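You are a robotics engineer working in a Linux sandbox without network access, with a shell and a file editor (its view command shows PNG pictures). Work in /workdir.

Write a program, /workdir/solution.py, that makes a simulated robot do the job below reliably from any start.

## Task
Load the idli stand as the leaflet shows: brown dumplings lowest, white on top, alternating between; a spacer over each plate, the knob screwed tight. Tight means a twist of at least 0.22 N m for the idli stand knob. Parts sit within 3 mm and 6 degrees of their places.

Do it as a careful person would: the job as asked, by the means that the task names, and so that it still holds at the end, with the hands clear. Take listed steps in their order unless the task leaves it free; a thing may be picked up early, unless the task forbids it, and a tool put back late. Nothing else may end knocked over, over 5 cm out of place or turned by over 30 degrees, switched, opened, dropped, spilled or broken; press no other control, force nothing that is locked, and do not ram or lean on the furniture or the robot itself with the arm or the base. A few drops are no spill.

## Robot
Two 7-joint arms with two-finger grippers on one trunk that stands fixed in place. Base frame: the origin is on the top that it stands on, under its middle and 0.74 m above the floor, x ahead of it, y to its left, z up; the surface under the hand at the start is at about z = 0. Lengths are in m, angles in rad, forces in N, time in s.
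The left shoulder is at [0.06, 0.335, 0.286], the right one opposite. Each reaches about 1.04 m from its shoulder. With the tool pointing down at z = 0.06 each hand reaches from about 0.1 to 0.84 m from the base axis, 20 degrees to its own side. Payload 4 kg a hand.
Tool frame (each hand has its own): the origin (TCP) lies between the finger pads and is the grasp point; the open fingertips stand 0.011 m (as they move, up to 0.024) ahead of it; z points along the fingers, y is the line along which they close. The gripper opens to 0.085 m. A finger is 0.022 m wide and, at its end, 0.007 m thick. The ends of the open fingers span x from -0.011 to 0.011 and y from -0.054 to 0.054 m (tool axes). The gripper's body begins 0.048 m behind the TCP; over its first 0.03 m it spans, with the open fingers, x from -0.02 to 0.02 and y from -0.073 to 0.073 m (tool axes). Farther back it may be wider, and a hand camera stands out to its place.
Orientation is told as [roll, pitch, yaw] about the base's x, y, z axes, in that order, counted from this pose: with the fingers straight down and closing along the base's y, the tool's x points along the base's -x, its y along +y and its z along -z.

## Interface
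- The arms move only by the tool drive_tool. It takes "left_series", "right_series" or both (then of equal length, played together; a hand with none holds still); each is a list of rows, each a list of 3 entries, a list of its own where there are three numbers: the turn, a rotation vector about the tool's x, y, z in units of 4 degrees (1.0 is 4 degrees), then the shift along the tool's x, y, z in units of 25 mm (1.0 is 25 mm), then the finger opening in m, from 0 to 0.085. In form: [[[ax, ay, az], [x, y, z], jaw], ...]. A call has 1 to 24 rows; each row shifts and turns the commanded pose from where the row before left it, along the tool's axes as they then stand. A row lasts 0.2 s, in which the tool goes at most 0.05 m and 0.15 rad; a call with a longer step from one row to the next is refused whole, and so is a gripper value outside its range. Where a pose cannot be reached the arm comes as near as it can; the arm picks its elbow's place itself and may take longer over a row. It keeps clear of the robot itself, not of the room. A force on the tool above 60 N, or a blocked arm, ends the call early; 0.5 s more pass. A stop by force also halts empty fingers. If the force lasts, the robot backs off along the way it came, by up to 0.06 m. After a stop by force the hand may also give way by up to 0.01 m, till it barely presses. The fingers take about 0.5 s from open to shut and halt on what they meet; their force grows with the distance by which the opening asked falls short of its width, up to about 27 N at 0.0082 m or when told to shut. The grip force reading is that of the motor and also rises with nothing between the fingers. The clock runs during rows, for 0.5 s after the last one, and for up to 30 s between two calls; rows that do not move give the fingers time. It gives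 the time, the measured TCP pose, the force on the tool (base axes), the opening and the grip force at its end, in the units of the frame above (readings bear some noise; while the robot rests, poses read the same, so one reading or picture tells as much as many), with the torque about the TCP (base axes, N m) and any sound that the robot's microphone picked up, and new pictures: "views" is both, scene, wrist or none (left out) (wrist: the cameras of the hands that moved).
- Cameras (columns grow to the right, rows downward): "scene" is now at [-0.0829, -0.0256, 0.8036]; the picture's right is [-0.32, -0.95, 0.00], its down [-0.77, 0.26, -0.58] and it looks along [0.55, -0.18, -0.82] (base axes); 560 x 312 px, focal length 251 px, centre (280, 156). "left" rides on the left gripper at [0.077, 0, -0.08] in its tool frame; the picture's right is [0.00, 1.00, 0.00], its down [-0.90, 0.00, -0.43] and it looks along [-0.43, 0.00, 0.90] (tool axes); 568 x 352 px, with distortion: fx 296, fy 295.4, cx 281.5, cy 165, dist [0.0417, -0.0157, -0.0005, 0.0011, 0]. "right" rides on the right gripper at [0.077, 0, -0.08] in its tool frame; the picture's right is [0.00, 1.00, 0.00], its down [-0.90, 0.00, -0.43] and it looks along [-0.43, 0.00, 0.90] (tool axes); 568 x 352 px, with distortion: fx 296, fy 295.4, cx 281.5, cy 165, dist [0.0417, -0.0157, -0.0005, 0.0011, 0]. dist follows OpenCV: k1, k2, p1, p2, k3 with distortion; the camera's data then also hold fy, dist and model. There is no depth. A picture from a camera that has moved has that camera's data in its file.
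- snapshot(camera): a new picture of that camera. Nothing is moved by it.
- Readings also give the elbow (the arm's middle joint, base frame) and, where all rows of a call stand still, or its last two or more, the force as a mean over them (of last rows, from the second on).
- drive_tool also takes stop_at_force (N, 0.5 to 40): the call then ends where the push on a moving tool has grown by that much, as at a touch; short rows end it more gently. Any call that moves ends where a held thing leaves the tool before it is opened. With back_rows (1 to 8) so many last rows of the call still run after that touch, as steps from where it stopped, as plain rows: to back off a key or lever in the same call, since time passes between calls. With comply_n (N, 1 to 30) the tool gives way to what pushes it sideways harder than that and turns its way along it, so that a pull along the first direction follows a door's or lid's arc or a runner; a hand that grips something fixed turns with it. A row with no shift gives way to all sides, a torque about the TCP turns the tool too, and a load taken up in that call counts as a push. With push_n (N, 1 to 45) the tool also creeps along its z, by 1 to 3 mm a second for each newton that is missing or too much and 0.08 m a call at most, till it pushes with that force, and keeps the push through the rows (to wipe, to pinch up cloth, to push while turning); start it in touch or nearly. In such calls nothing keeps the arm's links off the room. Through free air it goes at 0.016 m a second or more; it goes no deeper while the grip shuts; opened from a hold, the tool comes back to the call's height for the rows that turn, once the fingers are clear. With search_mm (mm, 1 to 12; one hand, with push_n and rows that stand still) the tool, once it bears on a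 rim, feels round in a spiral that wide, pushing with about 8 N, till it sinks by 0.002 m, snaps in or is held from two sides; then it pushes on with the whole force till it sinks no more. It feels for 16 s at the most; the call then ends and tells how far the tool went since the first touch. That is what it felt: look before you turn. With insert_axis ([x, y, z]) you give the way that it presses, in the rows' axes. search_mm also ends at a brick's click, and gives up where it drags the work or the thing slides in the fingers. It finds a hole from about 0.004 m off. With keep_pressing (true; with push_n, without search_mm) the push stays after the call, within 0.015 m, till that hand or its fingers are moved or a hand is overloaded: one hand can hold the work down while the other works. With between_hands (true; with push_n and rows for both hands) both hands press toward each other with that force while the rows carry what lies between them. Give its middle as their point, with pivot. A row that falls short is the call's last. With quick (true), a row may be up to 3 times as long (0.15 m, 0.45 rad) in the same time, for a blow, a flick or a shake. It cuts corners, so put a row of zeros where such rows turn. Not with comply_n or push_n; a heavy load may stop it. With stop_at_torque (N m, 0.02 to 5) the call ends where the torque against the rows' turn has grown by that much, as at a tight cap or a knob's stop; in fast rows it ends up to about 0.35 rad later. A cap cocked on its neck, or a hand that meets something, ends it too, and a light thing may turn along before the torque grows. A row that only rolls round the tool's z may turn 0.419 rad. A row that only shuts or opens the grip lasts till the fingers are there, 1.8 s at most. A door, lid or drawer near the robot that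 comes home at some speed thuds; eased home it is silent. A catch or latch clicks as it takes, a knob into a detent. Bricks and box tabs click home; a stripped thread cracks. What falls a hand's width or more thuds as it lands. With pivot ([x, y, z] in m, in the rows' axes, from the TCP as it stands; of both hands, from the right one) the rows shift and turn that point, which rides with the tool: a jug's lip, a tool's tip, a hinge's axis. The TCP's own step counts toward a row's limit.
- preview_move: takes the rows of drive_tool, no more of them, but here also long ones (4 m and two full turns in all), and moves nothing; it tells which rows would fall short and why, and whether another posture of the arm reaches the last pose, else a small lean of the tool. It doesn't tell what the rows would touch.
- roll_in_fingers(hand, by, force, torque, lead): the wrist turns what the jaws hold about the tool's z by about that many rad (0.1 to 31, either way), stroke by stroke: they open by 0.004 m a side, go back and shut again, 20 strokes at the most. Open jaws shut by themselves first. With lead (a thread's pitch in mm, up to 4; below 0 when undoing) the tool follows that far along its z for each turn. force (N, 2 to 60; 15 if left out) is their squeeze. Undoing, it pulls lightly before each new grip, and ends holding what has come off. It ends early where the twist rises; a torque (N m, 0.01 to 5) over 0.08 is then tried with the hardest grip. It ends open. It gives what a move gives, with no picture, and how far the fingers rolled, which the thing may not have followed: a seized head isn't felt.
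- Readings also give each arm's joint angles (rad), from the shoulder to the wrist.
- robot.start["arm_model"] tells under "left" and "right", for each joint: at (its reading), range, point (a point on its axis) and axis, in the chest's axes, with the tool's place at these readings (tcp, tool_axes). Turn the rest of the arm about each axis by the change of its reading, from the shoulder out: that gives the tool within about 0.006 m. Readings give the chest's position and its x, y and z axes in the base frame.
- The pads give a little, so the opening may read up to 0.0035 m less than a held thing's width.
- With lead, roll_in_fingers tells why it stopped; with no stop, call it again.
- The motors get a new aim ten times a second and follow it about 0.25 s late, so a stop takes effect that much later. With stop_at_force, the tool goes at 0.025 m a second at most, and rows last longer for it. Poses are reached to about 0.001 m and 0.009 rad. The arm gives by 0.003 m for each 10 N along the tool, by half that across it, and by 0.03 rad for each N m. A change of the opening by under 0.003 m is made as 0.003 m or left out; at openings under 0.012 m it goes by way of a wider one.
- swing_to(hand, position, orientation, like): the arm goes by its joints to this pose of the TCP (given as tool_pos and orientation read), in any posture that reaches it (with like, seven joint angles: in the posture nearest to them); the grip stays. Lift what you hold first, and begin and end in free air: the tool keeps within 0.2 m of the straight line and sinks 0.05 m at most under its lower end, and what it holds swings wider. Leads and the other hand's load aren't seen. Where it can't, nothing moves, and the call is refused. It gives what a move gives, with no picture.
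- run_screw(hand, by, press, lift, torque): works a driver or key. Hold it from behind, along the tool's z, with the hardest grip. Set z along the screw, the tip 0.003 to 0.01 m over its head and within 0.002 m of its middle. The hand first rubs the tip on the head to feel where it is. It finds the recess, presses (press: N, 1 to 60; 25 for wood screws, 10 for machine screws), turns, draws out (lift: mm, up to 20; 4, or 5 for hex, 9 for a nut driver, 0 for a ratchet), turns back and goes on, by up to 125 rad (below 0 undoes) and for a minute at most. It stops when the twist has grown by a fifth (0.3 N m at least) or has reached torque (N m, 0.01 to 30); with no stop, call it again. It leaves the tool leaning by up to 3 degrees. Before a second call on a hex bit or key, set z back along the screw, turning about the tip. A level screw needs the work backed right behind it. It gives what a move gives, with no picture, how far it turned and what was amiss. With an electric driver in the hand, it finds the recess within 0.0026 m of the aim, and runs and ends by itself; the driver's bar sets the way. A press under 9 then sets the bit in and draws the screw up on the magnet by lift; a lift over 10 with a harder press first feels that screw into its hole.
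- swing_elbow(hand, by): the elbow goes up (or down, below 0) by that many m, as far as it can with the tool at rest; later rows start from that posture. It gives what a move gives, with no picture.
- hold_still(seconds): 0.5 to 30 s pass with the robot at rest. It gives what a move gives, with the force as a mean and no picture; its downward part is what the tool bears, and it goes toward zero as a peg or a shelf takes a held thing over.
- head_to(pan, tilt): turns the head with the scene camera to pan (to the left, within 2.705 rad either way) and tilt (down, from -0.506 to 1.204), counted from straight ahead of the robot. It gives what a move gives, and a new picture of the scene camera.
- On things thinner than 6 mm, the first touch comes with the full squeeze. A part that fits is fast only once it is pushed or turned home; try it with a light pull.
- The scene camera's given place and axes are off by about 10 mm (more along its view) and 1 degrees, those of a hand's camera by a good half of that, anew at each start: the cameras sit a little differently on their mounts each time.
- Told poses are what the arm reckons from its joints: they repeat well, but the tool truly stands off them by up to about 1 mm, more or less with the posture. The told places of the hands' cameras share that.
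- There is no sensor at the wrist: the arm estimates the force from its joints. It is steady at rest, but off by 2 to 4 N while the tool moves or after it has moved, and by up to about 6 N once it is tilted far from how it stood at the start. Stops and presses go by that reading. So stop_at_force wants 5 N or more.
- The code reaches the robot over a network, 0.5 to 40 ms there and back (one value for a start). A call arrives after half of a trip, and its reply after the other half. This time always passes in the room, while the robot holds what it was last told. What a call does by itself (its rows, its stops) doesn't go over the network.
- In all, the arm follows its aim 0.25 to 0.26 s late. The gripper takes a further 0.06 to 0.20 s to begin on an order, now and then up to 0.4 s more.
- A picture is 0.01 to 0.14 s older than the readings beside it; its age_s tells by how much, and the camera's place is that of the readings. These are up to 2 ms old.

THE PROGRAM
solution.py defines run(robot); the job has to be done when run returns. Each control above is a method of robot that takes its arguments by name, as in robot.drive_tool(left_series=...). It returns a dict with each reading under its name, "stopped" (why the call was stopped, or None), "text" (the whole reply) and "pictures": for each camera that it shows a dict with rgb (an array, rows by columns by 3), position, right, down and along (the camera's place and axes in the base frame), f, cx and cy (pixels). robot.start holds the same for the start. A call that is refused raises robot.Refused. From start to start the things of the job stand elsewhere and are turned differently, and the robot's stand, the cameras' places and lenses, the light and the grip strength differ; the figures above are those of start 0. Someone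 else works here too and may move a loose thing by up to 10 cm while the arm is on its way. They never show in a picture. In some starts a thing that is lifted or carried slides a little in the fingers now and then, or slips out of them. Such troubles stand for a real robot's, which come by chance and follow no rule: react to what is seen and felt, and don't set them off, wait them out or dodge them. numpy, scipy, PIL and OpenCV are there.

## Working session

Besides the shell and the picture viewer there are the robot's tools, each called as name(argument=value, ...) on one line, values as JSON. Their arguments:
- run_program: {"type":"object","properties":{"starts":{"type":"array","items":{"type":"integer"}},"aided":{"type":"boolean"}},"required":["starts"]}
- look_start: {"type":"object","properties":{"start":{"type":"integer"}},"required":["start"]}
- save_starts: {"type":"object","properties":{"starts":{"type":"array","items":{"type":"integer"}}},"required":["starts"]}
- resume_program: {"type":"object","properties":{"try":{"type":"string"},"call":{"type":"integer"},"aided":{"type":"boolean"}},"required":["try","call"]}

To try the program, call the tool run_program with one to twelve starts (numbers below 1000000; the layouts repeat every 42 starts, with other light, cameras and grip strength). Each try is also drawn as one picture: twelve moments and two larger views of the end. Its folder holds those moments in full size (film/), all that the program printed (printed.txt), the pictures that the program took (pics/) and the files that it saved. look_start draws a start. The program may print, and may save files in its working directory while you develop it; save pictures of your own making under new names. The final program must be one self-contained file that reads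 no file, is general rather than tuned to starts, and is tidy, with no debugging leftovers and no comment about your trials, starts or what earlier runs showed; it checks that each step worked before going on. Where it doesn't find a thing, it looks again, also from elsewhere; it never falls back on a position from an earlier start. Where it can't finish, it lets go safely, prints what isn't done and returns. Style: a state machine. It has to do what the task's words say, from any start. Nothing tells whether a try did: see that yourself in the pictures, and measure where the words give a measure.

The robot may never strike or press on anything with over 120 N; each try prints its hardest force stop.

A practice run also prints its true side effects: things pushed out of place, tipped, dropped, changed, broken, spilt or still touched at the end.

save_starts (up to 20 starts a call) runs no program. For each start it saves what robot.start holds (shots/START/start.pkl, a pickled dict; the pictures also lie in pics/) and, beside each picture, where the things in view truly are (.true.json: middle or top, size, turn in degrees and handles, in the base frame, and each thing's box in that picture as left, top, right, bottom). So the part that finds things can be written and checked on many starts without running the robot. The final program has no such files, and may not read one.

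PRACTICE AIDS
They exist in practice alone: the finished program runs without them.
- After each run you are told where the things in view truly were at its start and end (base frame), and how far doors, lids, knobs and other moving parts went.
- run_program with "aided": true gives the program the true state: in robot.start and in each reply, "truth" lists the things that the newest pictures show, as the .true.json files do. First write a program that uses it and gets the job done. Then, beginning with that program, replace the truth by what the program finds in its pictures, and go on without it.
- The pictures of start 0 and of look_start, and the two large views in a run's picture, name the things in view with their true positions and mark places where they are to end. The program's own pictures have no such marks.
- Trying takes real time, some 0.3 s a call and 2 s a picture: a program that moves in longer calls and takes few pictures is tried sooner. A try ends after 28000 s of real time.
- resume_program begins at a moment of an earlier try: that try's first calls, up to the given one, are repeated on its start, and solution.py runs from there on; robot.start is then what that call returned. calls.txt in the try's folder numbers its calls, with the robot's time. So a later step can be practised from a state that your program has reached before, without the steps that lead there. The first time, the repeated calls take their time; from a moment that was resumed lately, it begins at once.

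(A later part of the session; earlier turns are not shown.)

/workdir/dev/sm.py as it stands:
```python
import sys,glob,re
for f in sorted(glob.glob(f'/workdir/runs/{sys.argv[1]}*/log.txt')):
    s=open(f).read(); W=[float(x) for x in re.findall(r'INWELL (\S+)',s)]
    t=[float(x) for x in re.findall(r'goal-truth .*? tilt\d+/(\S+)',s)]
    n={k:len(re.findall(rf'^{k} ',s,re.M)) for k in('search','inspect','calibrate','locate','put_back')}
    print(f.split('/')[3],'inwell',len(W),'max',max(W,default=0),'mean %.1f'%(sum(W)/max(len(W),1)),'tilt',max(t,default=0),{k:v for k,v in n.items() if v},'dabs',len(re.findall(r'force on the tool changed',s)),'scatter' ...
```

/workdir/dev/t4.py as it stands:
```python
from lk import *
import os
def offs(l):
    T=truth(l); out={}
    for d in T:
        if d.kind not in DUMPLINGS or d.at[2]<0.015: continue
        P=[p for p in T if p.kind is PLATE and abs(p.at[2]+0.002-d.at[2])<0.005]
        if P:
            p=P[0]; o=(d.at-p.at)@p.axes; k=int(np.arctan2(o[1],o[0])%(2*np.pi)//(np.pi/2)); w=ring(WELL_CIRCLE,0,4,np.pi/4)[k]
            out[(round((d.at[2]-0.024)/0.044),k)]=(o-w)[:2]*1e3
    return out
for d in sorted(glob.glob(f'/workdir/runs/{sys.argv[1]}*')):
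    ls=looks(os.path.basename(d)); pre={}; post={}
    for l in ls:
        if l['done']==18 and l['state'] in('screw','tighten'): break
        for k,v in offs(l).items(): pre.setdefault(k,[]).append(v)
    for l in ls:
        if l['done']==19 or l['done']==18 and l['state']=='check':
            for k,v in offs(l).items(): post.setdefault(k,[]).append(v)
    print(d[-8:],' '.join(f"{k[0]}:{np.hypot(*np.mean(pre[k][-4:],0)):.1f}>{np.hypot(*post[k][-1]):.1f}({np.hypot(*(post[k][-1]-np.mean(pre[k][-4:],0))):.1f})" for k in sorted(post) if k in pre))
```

run_program(starts=[108,109,110,111,112,113,126,127,128,129,130,131], aided=true)

```text
start 108: the program ran to its end; ended at 1194 s after 696 calls; force stops 0; side effects: none; picture: runs/069_start108/film.png
truly, at the start (base frame, m): idli stand foot middle [0.4, 0.243, 0.081], turned 98.0 degrees; idli plate middle [0.235, 0.444, 0.013], turned -81.0 degrees; brass spacer middle [0.129, 0.202, 0.009], turned -7.0 degrees; ragi dumpling middle [0.361, 0.088, 0.021], turned -105.0 degrees; ragi dumpling middle [0.409, 0.004, 0.021], turned -68.0 degrees; ragi dumpling middle [0.457, -0.079, 0.021], turned -31.0 degrees; ragi dumpling middle [0.308, -0.109, 0.021], turned 6.0 degrees; idli plate middle [0.47, 0.43, 0.013], turned -70.0 degrees; brass spacer middle [0.258, 0.221, 0.009], turned 9.0 degrees; ragi dumpling middle [0.492, 0.053, 0.021], turned 43.0 degrees; rice dumpling middle [0.343, 0.022, 0.021], turned 80.0 degrees; ragi dumpling middle [0.392, -0.061, 0.021], turned 117.0 degrees; rice dumpling middle [0.44, -0.145, 0.021], turned 154.0 degrees; idli plate middle [0.439, 0.657, 0.013], turned 162.0 degrees; brass spacer middle [0.186, 0.262, 0.009], turned -155.0 degrees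; rice dumpling middle [0.427, 0.07, 0.021], turned -169.0 degrees
truly, at the end (base frame, m): idli stand foot middle [0.401, 0.242, 0.081], turned 101.0 degrees; idli plate middle [0.402, 0.241, 0.079], turned 158.0 degrees; brass spacer middle [0.401, 0.241, 0.145], turned 106.0 degrees; ragi dumpling middle [0.384, 0.197, 0.04], turned 37.0 degrees; idli plate middle [0.401, 0.241, 0.035], turned -67.0 degrees; rice dumpling middle [0.419, 0.283, 0.128], turned -173.0 degrees; idli plate middle [0.401, 0.241, 0.123], turned 113.0 degrees; rice dumpling middle [0.36, 0.258, 0.128], turned 12.0 degrees; rice dumpling middle [0.385, 0.198, 0.128], turned -2.0 degrees; rice dumpling middle [0.444, 0.223, 0.128], turned -35.0 degrees; idli stand knob middle [0.401, 0.242, 0.169], turned -143.0 degrees; dumpling tray middle [0.4, -0.028, 0.005], turned -105.0 degrees
The idli stand is loaded and its knob is tight.
tilted []
done 19 troubles 0 real 971

start 109: the program ran to its end; ended at 1008 s after 594 calls; force stops 0; side effects: none; picture: runs/069_start109/film.png
truly, at the start (base frame, m): idli stand foot middle [0.358, 0.119, 0.081], turned -93.0 degrees; idli plate middle [0.253, 0.351, 0.013], turned -106.0 degrees; ragi dumpling middle [0.297, -0.036, 0.021], turned -87.0 degrees; ragi dumpling middle [0.368, -0.101, 0.021], turned -50.0 degrees; ragi dumpling middle [0.44, -0.165, 0.021], turned -13.0 degrees; ragi dumpling middle [0.307, -0.24, 0.021], turned 24.0 degrees; idli plate middle [0.47, 0.33, 0.013], turned -70.0 degrees; brass spacer middle [0.279, 0.221, 0.009], turned -156.0 degrees; ragi dumpling middle [0.433, -0.029, 0.021], turned 61.0 degrees; rice dumpling middle [0.3, -0.104, 0.021], turned 98.0 degrees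; ragi dumpling middle [0.372, -0.169, 0.021], turned 135.0 degrees; rice dumpling middle [0.443, -0.233, 0.021], turned 172.0 degrees; idli plate middle [0.398, 0.608, 0.013], turned -76.0 degrees; brass spacer middle [0.236, 0.132, 0.009], turned 89.0 degrees; rice dumpling middle [0.365, -0.033, 0.021], turned -151.0 degrees; rice dumpling middle [0.436, -0.097, 0.021], turned -114.0 degrees
truly, at the end (base frame, m): idli stand foot middle [0.359, 0.119, 0.081], turned -97.0 degrees; idli plate middle [0.358, 0.119, 0.079], turned 130.0 degrees; idli plate middle [0.359, 0.119, 0.035], turned -94.0 degrees; rice dumpling middle [0.327, 0.154, 0.128], turned -169.0 degrees; rice dumpling middle [0.392, 0.15, 0.128], turned 126.0 degrees; idli plate middle [0.358, 0.12, 0.123], turned -94.0 degrees; rice dumpling middle [0.323, 0.089, 0.128], turned -11.0 degrees; rice dumpling middle [0.387, 0.085, 0.128], turned 12.0 degrees; idli stand knob middle [0.359, 0.119, 0.169], turned -4.0 degrees
The idli stand is loaded and its knob is tight.
tilted []
done 19 troubles 0 real 814

start 110: the program ran to its end; ended at 1142 s after 663 calls; force stops 0; side effects: none; picture: runs/069_start110/film.png
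truly, at the start (base frame, m): idli stand foot middle [0.538, -0.128, 0.081], turned -85.0 degrees; idli plate middle [0.699, 0.05, 0.013], turned -171.0 degrees; brass spacer middle [0.563, 0.089, 0.009], turned -51.0 degrees; ragi dumpling middle [0.36, -0.046, 0.021], turned 173.0 degrees; ragi dumpling middle [0.284, -0.105, 0.021], turned -150.0 degrees; ragi dumpling middle [0.209, -0.164, 0.021], turned -113.0 degrees; ragi dumpling middle [0.157, -0.021, 0.021], turned -76.0 degrees; idli plate middle [0.745, -0.153, 0.013], turned -171.0 degrees; brass spacer middle [0.436, 0.211, 0.009], turned -138.0 degrees; ragi dumpling middle [0.344, -0.181, 0.021], turned -39.0 degrees; rice dumpling middle [0.292, -0.038, 0.021], turned -2.0 degrees; ragi dumpling middle [0.217, -0.097, 0.021], turned 35.0 degrees; rice dumpling middle [0.141, -0.156, 0.021], turned 72.0 degrees; idli plate middle [0.999, -0.059, 0.013], turned 16.0 degrees; brass spacer middle [0.365, 0.135, 0.009], turned 24.0 degrees; rice dumpling middle [0.352, -0.113, 0.021], turned 109.0 degrees
truly, at the end (base frame, m): idli stand foot middle [0.538, -0.128, 0.081], turned -84.0 degrees; idli plate middle [0.537, -0.129, 0.035], turned 139.0 degrees; idli plate middle [0.538, -0.128, 0.079], turned -175.0 degrees; brass spacer middle [0.538, -0.128, 0.145], turned 164.0 degrees; rice dumpling middle [0.533, -0.082, 0.128], turned 26.0 degrees; rice dumpling middle [0.54, -0.173, 0.128], turned 100.0 degrees; idli plate middle [0.538, -0.128, 0.123], turned -40.0 degrees; rice dumpling middle [0.572, -0.157, 0.084], turned -5.0 degrees; rice dumpling middle [0.491, -0.13, 0.128], turned -155.0 degrees; rice dumpling middle [0.582, -0.124, 0.128], turned 1.0 degrees; idli stand knob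 middle [0.538, -0.128, 0.169], turned 78.0 degrees; leaflet middle [0.495, -0.369, 0.133], turned 179.0 degrees; dumpling tray middle [0.25, -0.101, 0.005], turned 173.0 degrees
PICK: the plate slipped
CARRY: the plate does not sit in the fingers as it did
CARRY: the plate does not sit in the fingers as it did
The idli stand is loaded and its knob is tight.
tilted []
done 19 troubles 3 real 856

start 111: the program ran to its end; ended at 1043 s after 636 calls; force stops 0; side effects: none; picture: runs/069_start111/film.png
truly, at the start (base frame, m): idli stand foot middle [0.413, -0.044, 0.081], turned 1.0 degrees; idli plate middle [0.196, -0.101, 0.013], turned -4.0 degrees; brass spacer middle [0.427, -0.22, 0.009], turned 113.0 degrees; ragi dumpling middle [0.581, -0.057, 0.021], turned 2.0 degrees; ragi dumpling middle [0.646, 0.014, 0.021], turned 39.0 degrees; ragi dumpling middle [0.712, 0.084, 0.021], turned 76.0 degrees; ragi dumpling middle [0.784, -0.05, 0.021], turned 113.0 degrees; idli plate middle [0.215, 0.116, 0.013], turned 9.0 degrees; brass spacer middle [0.503, 0.129, 0.009], turned 79.0 degrees; ragi dumpling middle [0.576, 0.079, 0.021], turned 150.0 degrees; rice dumpling middle [0.649, -0.054, 0.021], turned -173.0 degrees; ragi dumpling middle [0.714, 0.016, 0.021], turned -136.0 degrees; rice dumpling middle [0.78, 0.086, 0.021], turned -99.0 degrees; idli plate middle [0.001, 0.159, 0.013], turned 90.0 degrees; brass spacer middle [0.501, 0.07, 0.009], turned -10.0 degrees; rice dumpling middle [0.578, 0.011, 0.021], turned -62.0 degrees
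truly, at the end (base frame, m): idli stand foot middle [0.415, -0.044, 0.081], turned 9.0 degrees; idli plate middle [0.415, -0.045, 0.035], turned 54.0 degrees; ragi dumpling middle [0.37, -0.052, 0.04], turned 16.0 degrees; ragi dumpling middle [0.389, -0.082, 0.084], turned -149.0 degrees; idli plate middle [0.416, -0.044, 0.079], turned 9.0 degrees; rice dumpling middle [0.453, -0.071, 0.084], turned 93.0 degrees; ragi dumpling middle [0.423, -0.092, 0.04], turned -68.0 degrees; rice dumpling middle [0.461, -0.037, 0.128], turned 157.0 degrees; idli plate middle [0.415, -0.044, 0.123], turned -126.0 degrees; rice dumpling middle [0.38, -0.016, 0.084], turned -75.0 degrees; rice dumpling middle [0.409, 0.002, 0.128], turned -89.0 degrees; rice dumpling middle [0.371, -0.051, 0.128], turned -90.0 degrees; rice dumpling middle [0.422, -0.089, 0.128], turned -46.0 degrees; idli stand knob middle [0.415, -0.044, 0.169], turned 173.0 degrees; leaflet middle [0.464, 0.316, 0.133], turned -2.0 degrees
The idli stand is loaded and its knob is tight.
tilted []
done 19 troubles 0 real 839

start 112: the program ran to its end; ended at 1462 s after 836 calls; force stops 0; side effects: none; picture: runs/069_start112/film.png
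truly, at the start (base frame, m): idli stand foot middle [0.335, 0.148, 0.081], turned -138.0 degrees; idli plate middle [0.293, 0.384, 0.013], turned 4.0 degrees; brass spacer middle [0.085, 0.088, 0.009], turned -143.0 degrees; ragi dumpling middle [0.206, 0.033, 0.021], turned -132.0 degrees; ragi dumpling middle [0.211, -0.063, 0.021], turned -95.0 degrees; ragi dumpling middle [0.217, -0.159, 0.021], turned -58.0 degrees; ragi dumpling middle [0.07, -0.119, 0.021], turned -21.0 degrees; idli plate middle [0.522, 0.23, 0.013], turned -122.0 degrees; brass spacer middle [0.173, 0.236, 0.009], turned 27.0 degrees; ragi dumpling middle [0.307, -0.057, 0.021], turned 16.0 degrees; rice dumpling middle [0.161, -0.018, 0.021], turned 53.0 degrees; ragi dumpling middle [0.166, -0.114, 0.021], turned 90.0 degrees; rice dumpling middle [0.171, -0.21, 0.021], turned 127.0 degrees; idli plate middle [0.585, 0.529, 0.013], turned 150.0 degrees; brass spacer middle [0.217, 0.204, 0.009], turned -26.0 degrees; rice dumpling middle [0.257, -0.012, 0.021], turned 164.0 degrees
truly, at the end (base frame, m): idli stand foot middle [0.364, 0.086, 0.081], turned 142.0 degrees; idli plate middle [0.364, 0.086, 0.079], turned -26.0 degrees; brass spacer middle [0.364, 0.086, 0.145], turned 79.0 degrees; ragi dumpling middle [0.346, 0.044, 0.04], turned 148.0 degrees; idli plate middle [0.364, 0.086, 0.035], turned 109.0 degrees; rice dumpling middle [0.382, 0.128, 0.128], turned -48.0 degrees; rice dumpling middle [0.345, 0.045, 0.128], turned 133.0 degrees; idli plate middle [0.364, 0.086, 0.123], turned 109.0 degrees; rice dumpling middle [0.38, 0.044, 0.084], turned -174.0 degrees; rice dumpling middle [0.323, 0.105, 0.128], turned 161.0 degrees; rice dumpling middle [0.405, 0.067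, 0.128], turned -41.0 degrees; idli stand knob middle [0.364, 0.086, 0.169], turned -78.0 degrees; leaflet middle [0.551, -0.098, 0.133], turned -135.0 degrees
AIM: the stand is not where it was
PICK: the plate slipped
CARRY: the brown dumpling does not sit in the fingers as it did
CHECK: brown dumpling of tier 1 is not seen in its place
CARRY: the brown dumpling does not sit in the fingers as it did
CHECK: brown dumpling of tier 1 is not seen in its place
CHECK: brown dumpling of tier 1 has to be set right
CARRY: the left arm's swing was stopped (stopped (left hand): the held thing left the tool; the commanded pose is now the measured one)
CARRY: the left arm's swing was stopped (stopped (left hand): the held thing left the tool; the commanded pose is now the measured one)
PICK: the plate slipped
PICK: the white dumpling slipped
The idli stand is loaded and its knob is tight.
tilted []
done 19 troubles 11 real 1110

start 113: the program ran to its end; ended at 1489 s after 801 calls; force stops 0; side effects: none; picture: runs/069_start113/film.png
truly, at the start (base frame, m): idli stand foot middle [0.539, -0.101, 0.081], turned 173.0 degrees; idli plate middle [0.739, 0.045, 0.013], turned -159.0 degrees; brass spacer middle [0.557, -0.206, 0.009], turned 15.0 degrees; ragi dumpling middle [0.369, -0.005, 0.021], turned -174.0 degrees; ragi dumpling middle [0.309, -0.08, 0.021], turned -137.0 degrees; ragi dumpling middle [0.249, -0.155, 0.021], turned -100.0 degrees; ragi dumpling middle [0.166, -0.028, 0.021], turned -63.0 degrees; idli plate middle [0.74, -0.174, 0.013], turned -166.0 degrees; brass spacer middle [0.599, 0.166, 0.009], turned 62.0 degrees; ragi dumpling middle [0.384, -0.14, 0.021], turned -26.0 degrees; rice dumpling middle [0.301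, -0.012, 0.021], turned 11.0 degrees; ragi dumpling middle [0.242, -0.088, 0.021], turned 48.0 degrees; rice dumpling middle [0.182, -0.163, 0.021], turned 85.0 degrees; idli plate middle [0.967, 0.027, 0.013], turned -96.0 degrees; brass spacer middle [0.304, 0.126, 0.009], turned -176.0 degrees; rice dumpling middle [0.377, -0.072, 0.021], turned 122.0 degrees
truly, at the end (base frame, m): idli stand foot middle [0.591, -0.127, 0.081], turned 170.0 degrees; idli plate middle [0.591, -0.127, 0.079], turned 144.0 degrees; brass spacer middle [0.592, -0.127, 0.057], turned 51.0 degrees; ragi dumpling middle [0.555, -0.101, 0.041], turned -125.0 degrees; ragi dumpling middle [0.502, -0.25, 0.018], turned 165.0 degrees; ragi dumpling middle [0.584, -0.082, 0.084], turned -51.0 degrees; idli plate middle [0.592, -0.127, 0.035], turned -171.0 degrees; brass spacer middle [0.592, -0.127, 0.101], turned 12.0 degrees; ragi dumpling middle [0.619, -0.09, 0.041], turned 6.0 degrees; rice dumpling middle [0.301, -0.012, 0.021], turned 11.0 degrees; rice dumpling middle [0.182, -0.163, 0.021], turned 85.0 degrees; idli plate middle [0.967, 0.027, 0.013], turned -96.0 degrees; brass spacer middle [0.304, 0.126, 0.009], turned -176.0 degrees; rice dumpling middle [0.545, -0.134, 0.084], turned 103.0 degrees; rice dumpling middle [0.317, -0.148, 0.021], turned 159.0 degrees; rice dumpling middle [0.234, -0.02, 0.021], turned -164.0 degrees
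PICK: the way down to the spacer has to be planned anew
CARRY: the brown dumpling does not sit in the fingers as it did
CHECK: brown dumpling of tier 1 is not seen in its place
PICK: the fingers did not shut on the brown dumpling
PICK: the fingers did not shut on the brown dumpling
PICK: the way down to the brown dumpling has to be planned anew
PICK: the fingers did not shut on the brown dumpling
PICK: the fingers did not shut on the brown dumpling
PICK: the brown dumpling is not where it was
CARRY: the brown dumpling does not sit in the fingers as it did
CHECK: brown dumpling of tier 1 is not seen in its place
CHOOSE: no way found to place brown dumpling of tier 2
CHOOSE: no way found to place brown dumpling of tier 2
CHOOSE: no way found to place brown dumpling of tier 2
CHOOSE: no way found to place brown dumpling of tier 2
CHOOSE: no way found to place brown dumpling of tier 2
CHOOSE: no way found to place brown dumpling of tier 2
CHOOSE: no way found to place brown dumpling of tier 2
CHOOSE: no way found to place brown dumpling of tier 2
CHOOSE: no way found to place brown dumpling of tier 2
CHOOSE: no way found to place brown dumpling of tier 2
CHOOSE: no way found to place brown dumpling of tier 2
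CHOOSE: no way found to place brown dumpling of tier 2
CHOOSE: no way found to place brown dumpling of tier 2
Not done: brown dumpling of tier 2, white dumpling of tier 2, plate of tier 3, spacer of tier 3, white dumpling of tier 3, white dumpling of tier 3, white dumpling of tier 3, white dumpling of tier 3, the knob
tilted [('brown dumpling', [502.0, -250.0, 1.5], 74)]
done 10 troubles 24 real 1038

start 126: the program ran to its end; ended at 1011 s after 602 calls; force stops 0; side effects: none; picture: runs/069_start126/film.png
truly, at the start (base frame, m): idli stand foot middle [0.545, -0.067, 0.081], turned 88.0 degrees; idli plate middle [0.756, 0.053, 0.013], turned -174.0 degrees; brass spacer middle [0.355, 0.172, 0.009], turned -137.0 degrees; ragi dumpling middle [0.377, -0.033, 0.021], turned -177.0 degrees; ragi dumpling middle [0.313, -0.104, 0.021], turned -140.0 degrees; ragi dumpling middle [0.248, -0.176, 0.021], turned -103.0 degrees; ragi dumpling middle [0.174, -0.043, 0.021], turned -66.0 degrees; idli plate middle [0.763, -0.164, 0.013], turned -167.0 degrees; brass spacer middle [0.411, 0.104, 0.009], turned 79.0 degrees; ragi dumpling middle [0.384, -0.169, 0.021], turned -29.0 degrees; rice dumpling middle [0.309, -0.036, 0.021], turned 8.0 degrees; ragi dumpling middle [0.245, -0.108, 0.021], turned 45.0 degrees; rice dumpling middle [0.18, -0.179, 0.021], turned 82.0 degrees; idli plate middle [1.014, -0.105, 0.013], turned 60.0 degrees; brass spacer middle [0.567, 0.205, 0.009], turned -15.0 degrees; rice dumpling middle [0.381, -0.101, 0.021], turned 119.0 degrees
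truly, at the end (base frame, m): idli stand foot middle [0.546, -0.066, 0.081], turned 87.0 degrees; idli plate middle [0.546, -0.066, 0.079], turned 136.0 degrees; brass spacer middle [0.546, -0.066, 0.145], turned -178.0 degrees; ragi dumpling middle [0.577, -0.032, 0.04], turned 150.0 degrees; ragi dumpling middle [0.515, -0.1, 0.04], turned 148.0 degrees; ragi dumpling middle [0.545, -0.021, 0.084], turned -26.0 degrees; idli plate middle [0.546, -0.066, 0.035], turned -179.0 degrees; brass spacer middle [0.546, -0.066, 0.057], turned 57.0 degrees; ragi dumpling middle [0.514, -0.035, 0.04], turned -158.0 degrees; rice dumpling middle [0.592, -0.066, 0.084], turned 5.0 degrees; ragi dumpling middle [0.579, -0.099, 0.04], turned -77.0 degrees; rice dumpling middle [0.579, -0.034, 0.128], turned -58.0 degrees; idli plate middle [0.546, -0.066, 0.123], turned 1.0 degrees; brass spacer middle [0.546, -0.066, 0.101], turned -77.0 degrees; rice dumpling middle [0.501, -0.068, 0.084], turned 117.0 degrees; rice dumpling middle [0.513, -0.034, 0.128], turned -115.0 degrees
PICK: the fingers did not shut on the knob
PICK: the knob is not where it was
PICK: the way down to the knob has to be planned anew
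The idli stand is loaded and its knob is tight.
tilted []
done 19 troubles 3 real 799

start 127: the program ran to its end; ended at 1232 s after 717 calls; force stops 0; side effects: none; picture: runs/069_start127/film.png
truly, at the start (base frame, m): idli stand foot middle [0.226, 0.198, 0.081], turned 11.0 degrees; idli plate middle [0.218, 0.379, 0.013], turned -80.0 degrees; brass spacer middle [0.409, 0.117, 0.009], turned -147.0 degrees; ragi dumpling middle [0.269, 0.041, 0.021], turned -94.0 degrees; ragi dumpling middle [0.332, -0.031, 0.021], turned -57.0 degrees; ragi dumpling middle [0.395, -0.104, 0.021], turned -20.0 degrees; ragi dumpling middle [0.255, -0.162, 0.021], turned 17.0 degrees; idli plate middle [0.42, 0.38, 0.013], turned -70.0 degrees; ragi dumpling middle [0.405, 0.032, 0.021], turned 54.0 degrees; rice dumpling middle [0.264, -0.027, 0.021], turned 91.0 degrees; ragi dumpling middle [0.327, -0.099, 0.021], turned 128.0 degrees; rice dumpling middle [0.391, -0.172, 0.021], turned 165.0 degrees; idli plate middle [0.24, 0.61, 0.013], turned -124.0 degrees; brass spacer middle [0.382, 0.233, 0.009], turned -159.0 degrees; rice dumpling middle [0.337, 0.037, 0.021], turned -158.0 degrees; rice dumpling middle [0.4, -0.036, 0.021], turned -121.0 degrees
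truly, at the end (base frame, m): idli stand foot middle [0.227, 0.198, 0.081], turned 17.0 degrees; idli plate middle [0.227, 0.197, 0.035], turned -83.0 degrees; ragi dumpling middle [0.229, 0.15, 0.084], turned -65.0 degrees; idli plate middle [0.226, 0.197, 0.079], turned -39.0 degrees; brass spacer middle [0.227, 0.197, 0.145], turned 35.0 degrees; rice dumpling middle [0.272, 0.202, 0.084], turned 159.0 degrees; rice dumpling middle [0.254, 0.234, 0.128], turned 132.0 degrees; idli plate middle [0.227, 0.197, 0.123], turned -83.0 degrees; rice dumpling middle [0.197, 0.161, 0.128], turned -82.0 degrees; rice dumpling middle [0.189, 0.226, 0.128], turned -123.0 degrees; rice dumpling middle [0.262, 0.169, 0.128], turned 82.0 degrees; idli stand knob middle [0.227, 0.198, 0.169], turned 92.0 degrees
CHECK: brown dumpling of tier 1 has to be set right
PICK: the brown dumpling slipped
CARRY: the right arm's swing was stopped (stopped (right hand): the held thing left the tool; the commanded pose is now the measured one)
CARRY: the right arm's swing was stopped (stopped (right hand): the held thing left the tool; the commanded pose is now the measured one)
The idli stand is loaded and its knob is tight.
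tilted []
done 19 troubles 4 real 949

start 128: the program ran to its end; ended at 1030 s after 554 calls; force stops 0; side effects: none; picture: runs/069_start128/film.png
truly, at the start (base frame, m): idli stand foot middle [0.357, 0.129, 0.081], turned -96.0 degrees; idli plate middle [0.266, 0.371, 0.013], turned -88.0 degrees; brass spacer middle [0.214, 0.168, 0.009], turned 59.0 degrees; ragi dumpling middle [0.333, -0.04, 0.021], turned -83.0 degrees; ragi dumpling middle [0.409, -0.098, 0.021], turned -46.0 degrees; ragi dumpling middle [0.485, -0.157, 0.021], turned -9.0 degrees; ragi dumpling middle [0.359, -0.242, 0.021], turned 28.0 degrees; idli plate middle [0.47, 0.33, 0.013], turned -70.0 degrees; brass spacer middle [0.257, 0.049, 0.009], turned -88.0 degrees; ragi dumpling middle [0.468, -0.022, 0.021], turned 65.0 degrees; rice dumpling middle [0.342, -0.107, 0.021], turned 102.0 degrees; ragi dumpling middle [0.418, -0.166, 0.021], turned 139.0 degrees; rice dumpling middle [0.494, -0.224, 0.021], turned 176.0 degrees; idli plate middle [0.295, 0.633, 0.013], turned 159.0 degrees; brass spacer middle [0.15, 0.051, 0.009], turned 4.0 degrees; rice dumpling middle [0.4, -0.031, 0.021], turned -147.0 degrees
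truly, at the end (base frame, m): idli plate middle [0.356, 0.128, 0.079], turned -131.0 degrees; idli plate middle [0.356, 0.128, 0.035], turned -86.0 degrees; rice dumpling middle [0.32, 0.159, 0.128], turned -145.0 degrees; rice dumpling middle [0.386, 0.164, 0.128], turned 128.0 degrees; idli plate middle [0.356, 0.128, 0.123], turned 94.0 degrees; rice dumpling middle [0.324, 0.094, 0.128], turned 12.0 degrees; rice dumpling middle [0.389, 0.098, 0.128], turned 107.0 degrees; idli stand knob middle [0.356, 0.128, 0.169], turned 1.0 degrees
CARRY: the left arm's swing was stopped (stopped (left hand): the held thing left the tool; the commanded pose is now the measured one)
The idli stand is loaded and its knob is tight.
tilted []
done 19 troubles 1 real 798

start 129: the program ran to its end; ended at 1493 s after 782 calls; force stops 0; side effects: none; picture: runs/069_start129/film.png
truly, at the start (base frame, m): idli stand foot middle [0.271, 0.196, 0.081], turned 176.0 degrees; idli plate middle [0.203, 0.394, 0.013], turned -93.0 degrees; brass spacer middle [0.136, 0.169, 0.009], turned -122.0 degrees; ragi dumpling middle [0.271, -0.004, 0.021], turned -87.0 degrees; ragi dumpling middle [0.343, -0.068, 0.021], turned -50.0 degrees; ragi dumpling middle [0.415, -0.132, 0.021], turned -13.0 degrees; ragi dumpling middle [0.283, -0.208, 0.021], turned 24.0 degrees; idli plate middle [0.42, 0.38, 0.013], turned -70.0 degrees; brass spacer middle [0.117, 0.04, 0.009], turned -86.0 degrees; ragi dumpling middle [0.407, 0.004, 0.021], turned 61.0 degrees; rice dumpling middle [0.275, -0.072, 0.021], turned 98.0 degrees; ragi dumpling middle [0.347, -0.136, 0.021], turned 135.0 degrees; rice dumpling middle [0.419, -0.199, 0.021], turned 172.0 degrees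; idli plate middle [0.403, 0.641, 0.013], turned 166.0 degrees; brass spacer middle [0.036, 0.121, 0.009], turned 160.0 degrees; rice dumpling middle [0.339, 0.0, 0.021], turned -151.0 degrees
truly, at the end (base frame, m): idli stand foot middle [0.272, 0.194, 0.081], turned 179.0 degrees; idli plate middle [0.273, 0.194, 0.035], turned -64.0 degrees; ragi dumpling middle [0.252, 0.235, 0.084], turned 30.0 degrees; ragi dumpling middle [0.292, 0.153, 0.084], turned 7.0 degrees; idli plate middle [0.272, 0.194, 0.079], turned -19.0 degrees; rice dumpling middle [0.313, 0.214, 0.084], turned 51.0 degrees; rice dumpling middle [0.316, 0.18, 0.128], turned 155.0 degrees; idli plate middle [0.272, 0.194, 0.123], turned 26.0 degrees; brass spacer middle [0.273, 0.194, 0.145], turned 87.0 degrees; rice dumpling middle [0.231, 0.174, 0.084], turned -126.0 degrees; rice dumpling middle [0.229, 0.208, 0.128], turned -69.0 degrees; rice dumpling middle [0.258, 0.15, 0.128], turned -154.0 degrees; rice dumpling middle [0.287, 0.237, 0.128], turned 107.0 degrees; idli stand knob middle [0.272, 0.194, 0.169], turned -104.0 degrees
CARRY: the right arm's swing was stopped (stopped (right hand): the held thing left the tool; the commanded pose is now the measured one)
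The idli stand is loaded and its knob is tight.
tilted []
done 19 troubles 1 real 1128

start 130: the program ran to its end; ended at 1074 s after 607 calls; force stops 0; side effects: none; picture: runs/069_start130/film.png
truly, at the start (base frame, m): idli stand foot middle [0.51, 0.181, 0.081], turned -88.0 degrees; idli plate middle [0.787, 0.114, 0.013], turned -48.0 degrees; brass spacer middle [0.505, -0.085, 0.009], turned -104.0 degrees; ragi dumpling middle [0.37, -0.027, 0.021], turned -169.0 degrees; ragi dumpling middle [0.316, -0.107, 0.021], turned -132.0 degrees; ragi dumpling middle [0.262, -0.186, 0.021], turned -95.0 degrees; ragi dumpling middle [0.17, -0.065, 0.021], turned -58.0 degrees; idli plate middle [0.66, -0.135, 0.013], turned -153.0 degrees; brass spacer middle [0.319, 0.109, 0.009], turned -108.0 degrees; ragi dumpling middle [0.396, -0.16, 0.021], turned -21.0 degrees; rice dumpling middle [0.303, -0.04, 0.021], turned 16.0 degrees; ragi dumpling middle [0.25, -0.119, 0.021], turned 53.0 degrees; rice dumpling middle [0.196, -0.199, 0.021], turned 90.0 degrees; idli plate middle [0.902, -0.175, 0.013], turned -4.0 degrees; brass spacer middle [0.418, 0.073, 0.009], turned 87.0 degrees; rice dumpling middle [0.383, -0.094, 0.021], turned 127.0 degrees
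truly, at the end (base frame, m): idli plate middle [0.509, 0.182, 0.035], turned 13.0 degrees; idli plate middle [0.509, 0.182, 0.079], turned -122.0 degrees; rice dumpling middle [0.463, 0.172, 0.084], turned 8.0 degrees; rice dumpling middle [0.533, 0.222, 0.128], turned -172.0 degrees; idli plate middle [0.509, 0.182, 0.123], turned 103.0 degrees; rice dumpling middle [0.485, 0.144, 0.128], turned -87.0 degrees; rice dumpling middle [0.47, 0.207, 0.128], turned -69.0 degrees; rice dumpling middle [0.547, 0.159, 0.128], turned -72.0 degrees; idli stand knob middle [0.509, 0.182, 0.169], turned 91.0 degrees; leaflet middle [0.399, -0.374, 0.133], turned 180.0 degrees
SCREW: the knob did not catch the thread
The idli stand is loaded and its knob is tight.
tilted []
done 19 troubles 1 real 851

start 131: the program ran to its end; ended at 1178 s after 675 calls; force stops 0; side effects: none; picture: runs/069_start131/film.png
truly, at the start (base frame, m): idli stand foot middle [0.345, -0.219, 0.081], turned -104.0 degrees; idli plate middle [0.155, -0.108, 0.013], turned -86.0 degrees; ragi dumpling middle [0.234, -0.381, 0.021], turned -92.0 degrees; ragi dumpling middle [0.3, -0.451, 0.021], turned -55.0 degrees; ragi dumpling middle [0.366, -0.521, 0.021], turned -18.0 degrees; ragi dumpling middle [0.228, -0.585, 0.021], turned 19.0 degrees; idli plate middle [0.396, -0.022, 0.013], turned -91.0 degrees; brass spacer middle [0.47, -0.243, 0.009], turned 127.0 degrees; ragi dumpling middle [0.37, -0.385, 0.021], turned 56.0 degrees; rice dumpling middle [0.232, -0.449, 0.021], turned 93.0 degrees; ragi dumpling middle [0.298, -0.519, 0.021], turned 130.0 degrees; rice dumpling middle [0.364, -0.589, 0.021], turned 167.0 degrees; idli plate middle [0.407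, 0.198, 0.013], turned -174.0 degrees; brass spacer middle [0.238, -0.309, 0.009], turned -56.0 degrees; rice dumpling middle [0.302, -0.383, 0.021], turned -156.0 degrees; rice dumpling middle [0.368, -0.453, 0.021], turned -119.0 degrees
truly, at the end (base frame, m): idli stand foot middle [0.344, -0.221, 0.081], turned -101.0 degrees; idli plate middle [0.344, -0.221, 0.079], turned -175.0 degrees; brass spacer middle [0.344, -0.221, 0.145], turned -136.0 degrees; ragi dumpling middle [0.298, -0.224, 0.04], turned 8.0 degrees; ragi dumpling middle [0.347, -0.267, 0.04], turned -81.0 degrees; ragi dumpling middle [0.313, -0.255, 0.084], turned 123.0 degrees; idli plate middle [0.344, -0.221, 0.035], turned -130.0 degrees; rice dumpling middle [0.34, -0.174, 0.128], turned 86.0 degrees; rice dumpling middle [0.346, -0.267, 0.128], turned 175.0 degrees; idli plate middle [0.344, -0.221, 0.123], turned -132.0 degrees; rice dumpling middle [0.31, -0.191, 0.084], turned -94.0 degrees; rice dumpling middle [0.378, -0.251, 0.084], turned -88.0 degrees; rice dumpling middle [0.298, -0.222, 0.128], turned -60.0 degrees; rice dumpling middle [0.389, -0.219, 0.128], turned 36.0 degrees; idli stand knob middle [0.344, -0.221, 0.169], turned -16.0 degrees; dumpling tray middle [0.299, -0.485, 0.005], turned -92.0 degrees
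CHECK: white dumpling of tier 3 has to be set right
The idli stand is loaded and its knob is tight.
tilted []
done 19 troubles 1 real 910
```

```bash
cd /workdir/dev; ./py sm.py 069; ./py t4.py 069; grep -n "TROUBLE\|^inspect\|^choose" ../runs/069_start113/log.txt | cut -c1-230 | sed -n 1,90p
```

```text
069_start108 inwell 9 max 1.5 mean 0.7 tilt 0.0 {'search': 3, 'calibrate': 2} dabs 27 scatter ['0.77', '0.51']
069_start109 inwell 9 max 1.5 mean 0.9 tilt 0.0 {'search': 3, 'calibrate': 1} dabs 14 scatter ['0.39']
069_start110 inwell 9 max 1.7 mean 0.8 tilt 0.0 {'search': 2, 'calibrate': 2, 'put_back': 1} dabs 16 scatter ['0.36', '1.28']
069_start111 inwell 9 max 2.0 mean 1.0 tilt 0.0 {'search': 1, 'calibrate': 1} dabs 22 scatter ['0.43']
069_start112 inwell 9 max 1.8 mean 1.1 tilt 0.0 {'search': 8, 'inspect': 4, 'calibrate': 2} dabs 11 scatter ['0.33', '1.44']
069_start113 inwell 6 max 1.6 mean 0.9 tilt 0.0 {'search': 15, 'inspect': 17, 'calibrate': 1} dabs 6 scatter ['0.25']
069_start126 inwell 9 max 1.4 mean 0.9 tilt 0.0 {'search': 3, 'calibrate': 1} dabs 12 scatter ['0.28']
069_start127 inwell 11 max 2.2 mean 1.1 tilt 0.0 {'search': 4, 'inspect': 1, 'calibrate': 2} dabs 27 scatter ['0.30', '0.27']
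069_start128 inwell 9 max 2.1 mean 1.1 tilt 0.0 {'search': 1, 'calibrate': 2} dabs 8 scatter ['0.26', '0.87']
069_start129 inwell 9 max 1.6 mean 0.9 tilt 0.0 {'search': 3, 'inspect': 3, 'calibrate': 2} dabs 14 scatter ['0.52', '0.39']
069_start130 inwell 9 max 2.0 mean 1.1 tilt 0.0 {'search': 1, 'inspect': 1, 'calibrate': 2, 'put_back': 1} dabs 9 scatter ['0.55', '0.20']
069_start131 inwell 11 max 1.6 mean 0.9 tilt 0.0 {'search': 1, 'calibrate': 2} dabs 16 scatter ['0.27', '0.40']
start108 0:0.5>1.4(1.1) 0:1.5>0.7(1.5) 0:0.6>0.7(1.3) 0:0.6>1.4(1.3) 1:1.3>0.3(0.9) 1:0.3>1.2(1.5) 1:0.8>1.7(1.2) 1:0.3>0.3(0.3) 2:0.5>1.0(1.5)
start109 0:0.7>0.9(1.6) 0:1.5>1.8(0.5) 0:0.7>0.9(0.4) 0:0.7>0.9(0.8) 1:1.4>0.2(1.6) 1:1.0>1.0(0.3) 1:1.4>1.2(1.1) 2:1.0>0.7(1.8) 2:0.1>1.1(1.2)
start110 0:0.8>0.8(0.0) 0:1.5>0.9(1.0) 0:0.2>1.4(1.4) 0:0.2>1.4(1.4) 1:0.3>0.9(0.8) 1:1.2>1.4(1.6) 1:0.7>1.3(0.8) 1:0.7>1.0(1.5) 2:0.2>1.0(1.2) 2:0.2>2.2(2.0)
start111 0:1.0>2.0(1.6) 0:0.2>0.5(0.6) 0:0.2>1.8(1.7) 0:0.2>2.8(2.9) 1:1.0>1.0(0.3) 1:1.1>1.5(0.8) 1:1.0>0.8(1.3) 1:2.0>0.2(1.9) 2:1.6>0.6(1.5)
start112 0:1.0>2.0(2.6) 0:1.0>2.3(3.2) 0:1.0>2.0(2.6) 0:0.2>2.9(2.7) 1:1.7>1.1(2.2) 1:0.4>2.1(2.2) 1:1.0>1.8(2.3) 2:0.8>1.2(1.3) 2:0.2>2.3(2.2)
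start113 
start126 0:0.8>1.3(1.1) 0:1.5>1.0(0.9) 0:0.8>1.3(1.2) 0:1.4>1.4(0.1) 1:1.1>1.6(0.6) 1:0.6>1.0(1.0) 1:0.6>0.8(1.4) 1:1.0>1.0(0.6) 2:0.3>1.5(1.2)
start127 0:1.0>1.4(1.3) 0:1.1>0.4(1.0) 0:0.1>1.0(1.0) 0:0.1>1.7(1.6) 1:1.4>0.3(1.7) 1:2.0>1.1(1.4) 1:1.0>0.8(1.8) 1:2.2>2.2(0.1) 2:0.9>1.5(1.3) 2:1.0>1.9(1.8) 2:1.4>1.7(2.7)
start128 0:0.7>1.1(1.3) 0:1.5>0.9(0.7) 0:0.7>1.1(0.4) 0:0.7>0.3(0.4) 1:1.8>1.2(0.6) 1:1.0>1.2(0.7) 1:1.0>1.2(0.7) 2:0.7>1.5(2.3) 2:2.1>1.3(1.6)
start129 0:0.7>0.5(0.3) 0:1.4>1.8(0.8) 0:1.6>1.5(0.7) 0:0.8>1.8(1.2) 1:0.3>0.4(0.2) 1:1.0>0.4(0.8) 1:1.1>0.4(1.2) 1:0.3>0.4(0.2) 2:1.4>1.1(1.1)
start130 0:1.1>1.4(0.5) 0:0.6>1.1(0.5) 0:2.0>1.6(0.6) 0:1.8>2.1(0.6) 1:0.6>1.4(0.8) 1:1.1>1.9(0.9) 1:0.6>1.2(1.2) 1:1.1>1.2(0.8) 2:1.1>1.1(0.9)
start131 0:0.4>1.0(0.6) 0:1.0>0.8(0.4) 0:1.1>0.2(1.3) 0:0.4>1.0(0.6) 1:0.3>1.9(1.6) 1:1.2>1.3(1.4) 1:1.2>0.5(1.0) 1:1.4>1.3(1.2) 2:1.6>0.4(1.9) 2:1.2>1.9(1.2) 2:0.2>1.4(1.6)
3:choose [18] looks 5-4 t41 r58 #0 spacer right lean 40/40 cost 3.1 from [ 551.3 -202.1    0. ] to [497.6  99.5   0. ] -> CALIBRATE
6:choose [40] looks 13-12 t102 r108 #0 spacer right lean 40/40 cost 3.1 from [ 551.3 -202.1    0. ] to [520.9 123.    0. ] -> PICK
7:pick [40] looks 13-13 TROUBLE the way down to the spacer has to be planned anew []
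9:choose [46] looks 14-13 t119 r125 #0 spacer right lean 20/20 cost 4.3 from [ 556.  -205.9   -0. ] to [498.3  58.4   0. ] -> PICK
15:choose [62] looks 17-16 t144 r145 #0 plate right lean 47/47 cost 0.6 from [ 738.9 -174.6    0. ] to [ 591. -127.   22.] -> AIM
24:choose [87] looks 22-21 t182 r178 #1 spacer right lean 40/40 cost 1.7 from [498.1  58.8   0. ] to [ 591.6 -127.5   48. ] -> PICK
33:choose [109] looks 25-24 t216 r207 #2 brown dumpling right lean 0/0 cost 3.3 from [ 384.1 -140.3    4. ] to [618.8 -90.5  24. ] -> PICK
40:choose [130] looks 29-28 t248 r239 #3 brown dumpling right lean -10/-10 cost 3.4 from [370.5  -4.8   4. ] to [ 553.8 -100.    24. ] -> PICK
47:choose [152] looks 33-32 t281 r271 #4 brown dumpling right lean 10/10 cost 2.9 from [308.9 -78.8   4. ] to [ 564.1 -164.5   24. ] -> PICK
54:choose [172] looks 37-36 t313 r305 #5 brown dumpling right lean -20/-20 cost 3.9 from [ 248.3 -154.7    4. ] to [ 628.3 -154.7   24. ] -> PICK
59:carry [183] looks 38-38 TROUBLE the brown dumpling does not sit in the fingers as it did [('brown dumpling', [502.0, -250.0, 1.5], 74)]
62:check [199] looks 40-43 TROUBLE brown dumpling of tier 1 is not seen in its place [('brown dumpling', [502.0, -250.0, 1.5], 74)]
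64:choose [210] looks 44-43 t370 r340 #5 brown dumpling right lean -20/-20 cost 3.9 from [ 248.8 -154.7    4. ] to [ 628.3 -154.7   24. ] -> SEARCH
66:choose [216] looks 47-46 t384 r358 #5 brown dumpling right lean -20/-20 cost 3.9 from [ 248.8 -154.7    4. ] to [ 628.3 -154.7   24. ] -> INSPECT
67:inspect [216] looks 47-49 t405 r373 spacer [303.4 126.8   9. ] [-0.6  0.8  0. ] tilt0/0
68:choose [224] looks 50-49 t405 r373 #5 brown dumpling right lean -20/-20 cost 3.9 from [ 248.8 -154.7    4. ] to [ 628.3 -154.7   24. ] -> INSPECT
69:inspect [224] looks 50-52 t425 r389 brown dumpling [434.8 -78.3  17. ] [-120.2   22.7  -19.5] tilt135/0
70:choose [232] looks 53-52 t425 r389 #5 brown dumpling right lean -20/-20 cost 3.9 from [ 248.8 -154.7    4. ] to [ 628.3 -154.7   24. ] -> INSPECT
71:inspect [232] looks 53-55 t450 r408 brown dumpling [ 499.9 -255.9   17.3] [-2.1 -5.9  3.8] tilt73/74
72:choose [241] looks 56-55 t450 r411 #5 brown dumpling right lean -30/66 cost 6.8 from [426.3 -78.3  25.5] to [609.8 171.7   0. ] -> PICK
74:pick [241] looks 56-56 TROUBLE the fingers did not shut on the brown dumpling [('brown dumpling', [502.0, -250.0, 1.5], 74)]
76:choose [293] looks 57-56 t521 r445 #5 brown dumpling right lean -30/66 cost 5.7 from [428.  -67.2  25.5] to [561.4  83.8   0. ] -> PICK
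78:pick [293] looks 57-57 TROUBLE the fingers did not shut on the brown dumpling [('brown dumpling', [502.0, -250.0, 1.5], 74)]
80:choose [343] looks 58-57 t585 r474 #5 brown dumpling right lean -30/66 cost 5.5 from [429.1 -67.3  25.5] to [512.5 233.7   0. ] -> PICK
81:pick [343] looks 58-58 TROUBLE the way down to the brown dumpling has to be planned anew [('brown dumpling', [502.0, -250.0, 1.5], 74)]
83:choose [348] looks 59-58 t592 r480 #5 brown dumpling right lean -30/66 cost 5.5 from [430.9 -88.1  25.5] to [512.5 233.7   0. ] -> INSPECT
84:inspect [348] looks 59-61 t611 r501 brown dumpling [436.3 -88.7  17. ] [-118.7   12.3  -19.5] tilt135/0
85:choose [356] looks 62-61 t611 r504 #5 brown dumpling right lean -30/66 cost 6.3 from [428.1 -90.9  25.5] to [311.3 211.3   0. ] -> PICK
87:pick [356] looks 62-62 TROUBLE the fingers did not shut on the brown dumpling [('brown dumpling', [502.0, -250.0, 1.5], 74)]
89:choose [407] looks 63-62 t687 r543 #5 brown dumpling right lean -18/66 cost 7.0 from [430.5 -92.3  25.5] to [288.9 208.9   0. ] -> PICK
91:pick [407] looks 63-63 TROUBLE the fingers did not shut on the brown dumpling [('brown dumpling', [502.0, -250.0, 1.5], 74)]
93:choose [457] looks 64-63 t753 r579 #5 brown dumpling right lean 30/-42 cost 7.9 from [ 427.8 -102.6   25.5] to [311.2 -76.4   4. ] -> PICK
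94:pick [457] looks 64-64 TROUBLE the brown dumpling is not where it was [('brown dumpling', [502.0, -250.0, 1.5], 74)]
96:choose [463] looks 65-64 t773 r590 #5 brown dumpling right lean -30/-30 cost 4.2 from [242.9 -87.1   4. ] to [ 628.2 -154.2   24. ] -> PICK
101:carry [488] looks 66-66 TROUBLE the brown dumpling does not sit in the fingers as it did [('brown dumpling', [502.0, -250.0, 1.5], 74)]
104:check [509] looks 68-71 TROUBLE brown dumpling of tier 1 is not seen in its place [('brown dumpling', [502.0, -250.0, 1.5], 74)]
106:choose [521] looks 72-71 t855 r635 #5 brown dumpling right lean -30/-30 cost 4.2 from [241.5 -87.6   4. ] to [ 628.2 -154.2   24. ] -> SEARCH
108:choose [523] looks 73-72 t859 r639 #5 brown dumpling right lean -30/-30 cost 4.2 from [241.5 -87.6   4. ] to [ 628.2 -154.2   24. ] -> INSPECT
109:inspect [523] looks 73-75 t882 r653 brown dumpling [ 360.1 -111.2   16. ] [-0.9 -0.2 -0.5] tilt0/0
110:choose [531] looks 76-75 t882 r656 #5 brown dumpling right lean 30/30 cost 4.4 from [ 360.1 -111.2    4. ] to [ 628.2 -154.    24. ] -> PICK
117:choose [552] looks 80-79 t925 r684 #6 brown dumpling right lean 30/30 cost 4.4 from [ 360.4 -111.5    4. ] to [ 628.2 -154.    24. ] -> REVIEW
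123:choose [554] looks 81-80 t928 r687 #6 plate right lean 40/40 cost 0.5 from [738.7  45.1   0. ] to [ 590.9 -127.3   66. ] -> AIM
132:choose [580] looks 86-85 t974 r722 #7 spacer right lean 40/40 cost 1.8 from [598.3 165.9  -0. ] to [ 590.9 -127.1   92. ] -> PICK
140:choose [597] looks 89-88 t1001 r740 #8 brown dumpling right lean 10/10 cost 3.6 from [165.5 -27.6   4. ] to [583.8 -81.5  68. ] -> PICK
147:choose [620] looks 93-92 t1033 r762 #9 white dumpling right lean 0/0 cost 2.7 from [379.  -66.8   4. ] to [ 545.  -134.1   68. ] -> PICK
154:choose [639] looks 97-96 TROUBLE no way found to place brown dumpling of tier 2 [('brown dumpling', [502.0, -250.0, 1.5], 74)]
156:choose [642] looks 97-96 t1065 r782 
158:choose [644] looks 98-97 t1070 r786 
159:inspect [644] looks 98-100 t1091 r800 brown dumpling [ 500.  -254.6   17.3] [-2.  -4.6  3.8] tilt73/74
160:choose [654] looks 101-100 TROUBLE no way found to place brown dumpling of tier 2 [('brown dumpling', [502.0, -250.0, 1.5], 74)]
162:choose [657] looks 101-100 t1101 r803 
164:choose [660] looks 102-101 t1111 r808 
165:inspect [660] looks 102-104 t1133 r823 brown dumpling [ 500.4 -254.8   17.3] [-1.6 -4.8  3.8] tilt73/74
166:choose [671] looks 105-104 TROUBLE no way found to place brown dumpling of tier 2 [('brown dumpling', [502.0, -250.0, 1.5], 74)]
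168:choose [674] looks 105-104 t1144 r827 
170:choose [676] looks 106-105 t1151 r831 
171:inspect [676] looks 106-108 t1174 r844 brown dumpling [ 500.  -257.9   17.3] [-2.  -7.9  3.8] tilt73/74
172:choose [685] looks 109-108 TROUBLE no way found to place brown dumpling of tier 2 [('brown dumpling', [502.0, -250.0, 1.5], 74)]
174:choose [688] looks 109-108 t1181 r847 
176:choose [690] looks 110-109 t1184 r850 
177:inspect [690] looks 110-112 t1205 r861 brown dumpling [ 500.5 -255.    17.3] [-1.5 -5.   3.8] tilt73/74
178:choose [697] looks 113-112 TROUBLE no way found to place brown dumpling of tier 2 [('brown dumpling', [502.0, -250.0, 1.5], 74)]
180:choose [700] looks 113-112 t1212 r863 
182:choose [702] looks 114-113 t1215 r866 
183:inspect [702] looks 114-116 t1235 r878 brown dumpling [ 500.3 -254.5   17.3] [-1.7 -4.5  3.8] tilt73/74
184:choose [709] looks 117-116 TROUBLE no way found to place brown dumpling of tier 2 [('brown dumpling', [502.0, -250.0, 1.5], 74)]
186:choose [712] looks 117-116 t1242 r880 
188:choose [714] looks 118-117 t1246 r883 
189:inspect [714] looks 118-120 t1268 r898 brown dumpling [ 500.3 -255.1   17.3] [-1.7 -5.1  3.8] tilt73/74
190:choose [725] looks 121-120 TROUBLE no way found to place brown dumpling of tier 2 [('brown dumpling', [502.0, -250.0, 1.5], 74)]
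192:choose [728] looks 121-120 t1278 r901 
194:choose [730] looks 122-121 t1285 r906 
195:inspect [730] looks 122-124 t1308 r920 brown dumpling [ 499.7 -254.3   17.3] [-2.3 -4.3  3.8] tilt73/74
196:choose [739] looks 125-124 TROUBLE no way found to place brown dumpling of tier 2 [('brown dumpling', [502.0, -250.0, 1.5], 74)]
198:choose [742] looks 125-124 t1316 r923 
200:choose [744] looks 126-125 t1319 r926 
201:inspect [744] looks 126-128 t1339 r937 brown dumpling [ 500.1 -255.4   17.3] [-1.9 -5.4  3.8] tilt73/74
202:choose [751] looks 129-128 TROUBLE no way found to place brown dumpling of tier 2 [('brown dumpling', [502.0, -250.0, 1.5], 74)]
204:choose [754] looks 129-128 t1346 r940 
206:choose [756] looks 130-129 t1350 r943 
207:inspect [756] looks 130-132 t1370 r954 brown dumpling [ 498.9 -256.4   12. ] [-3.1 -6.4 -1.5] tilt0/74
208:choose [763] looks 133-132 TROUBLE no way found to place brown dumpling of tier 2 [('brown dumpling', [502.0, -250.0, 1.5], 74)]
210:choose [766] looks 133-132 t1398 r984 
212:choose [768] looks 134-133 t1401 r987 
213:inspect [768] looks 134-136 t1421 r999 brown dumpling [ 497.4 -257.9   17.3] [-4.6 -7.9  3.8] tilt73/74
214:choose [775] looks 137-136 TROUBLE no way found to place brown dumpling of tier 2 [('brown dumpling', [502.0, -250.0, 1.5], 74)]
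216:choose [778] looks 137-136 t1428 r1002 
218:choose [780] looks 138-137 t1432 r1006 
219:inspect [780] looks 138-140 t1452 r1017 brown dumpling [ 499.9 -254.5   17.3] [-2.1 -4.5  3.8] tilt73/74
220:choose [787] looks 141-140 TROUBLE no way found to place brown dumpling of tier 2 [('brown dumpling', [502.0, -250.0, 1.5], 74)]
```

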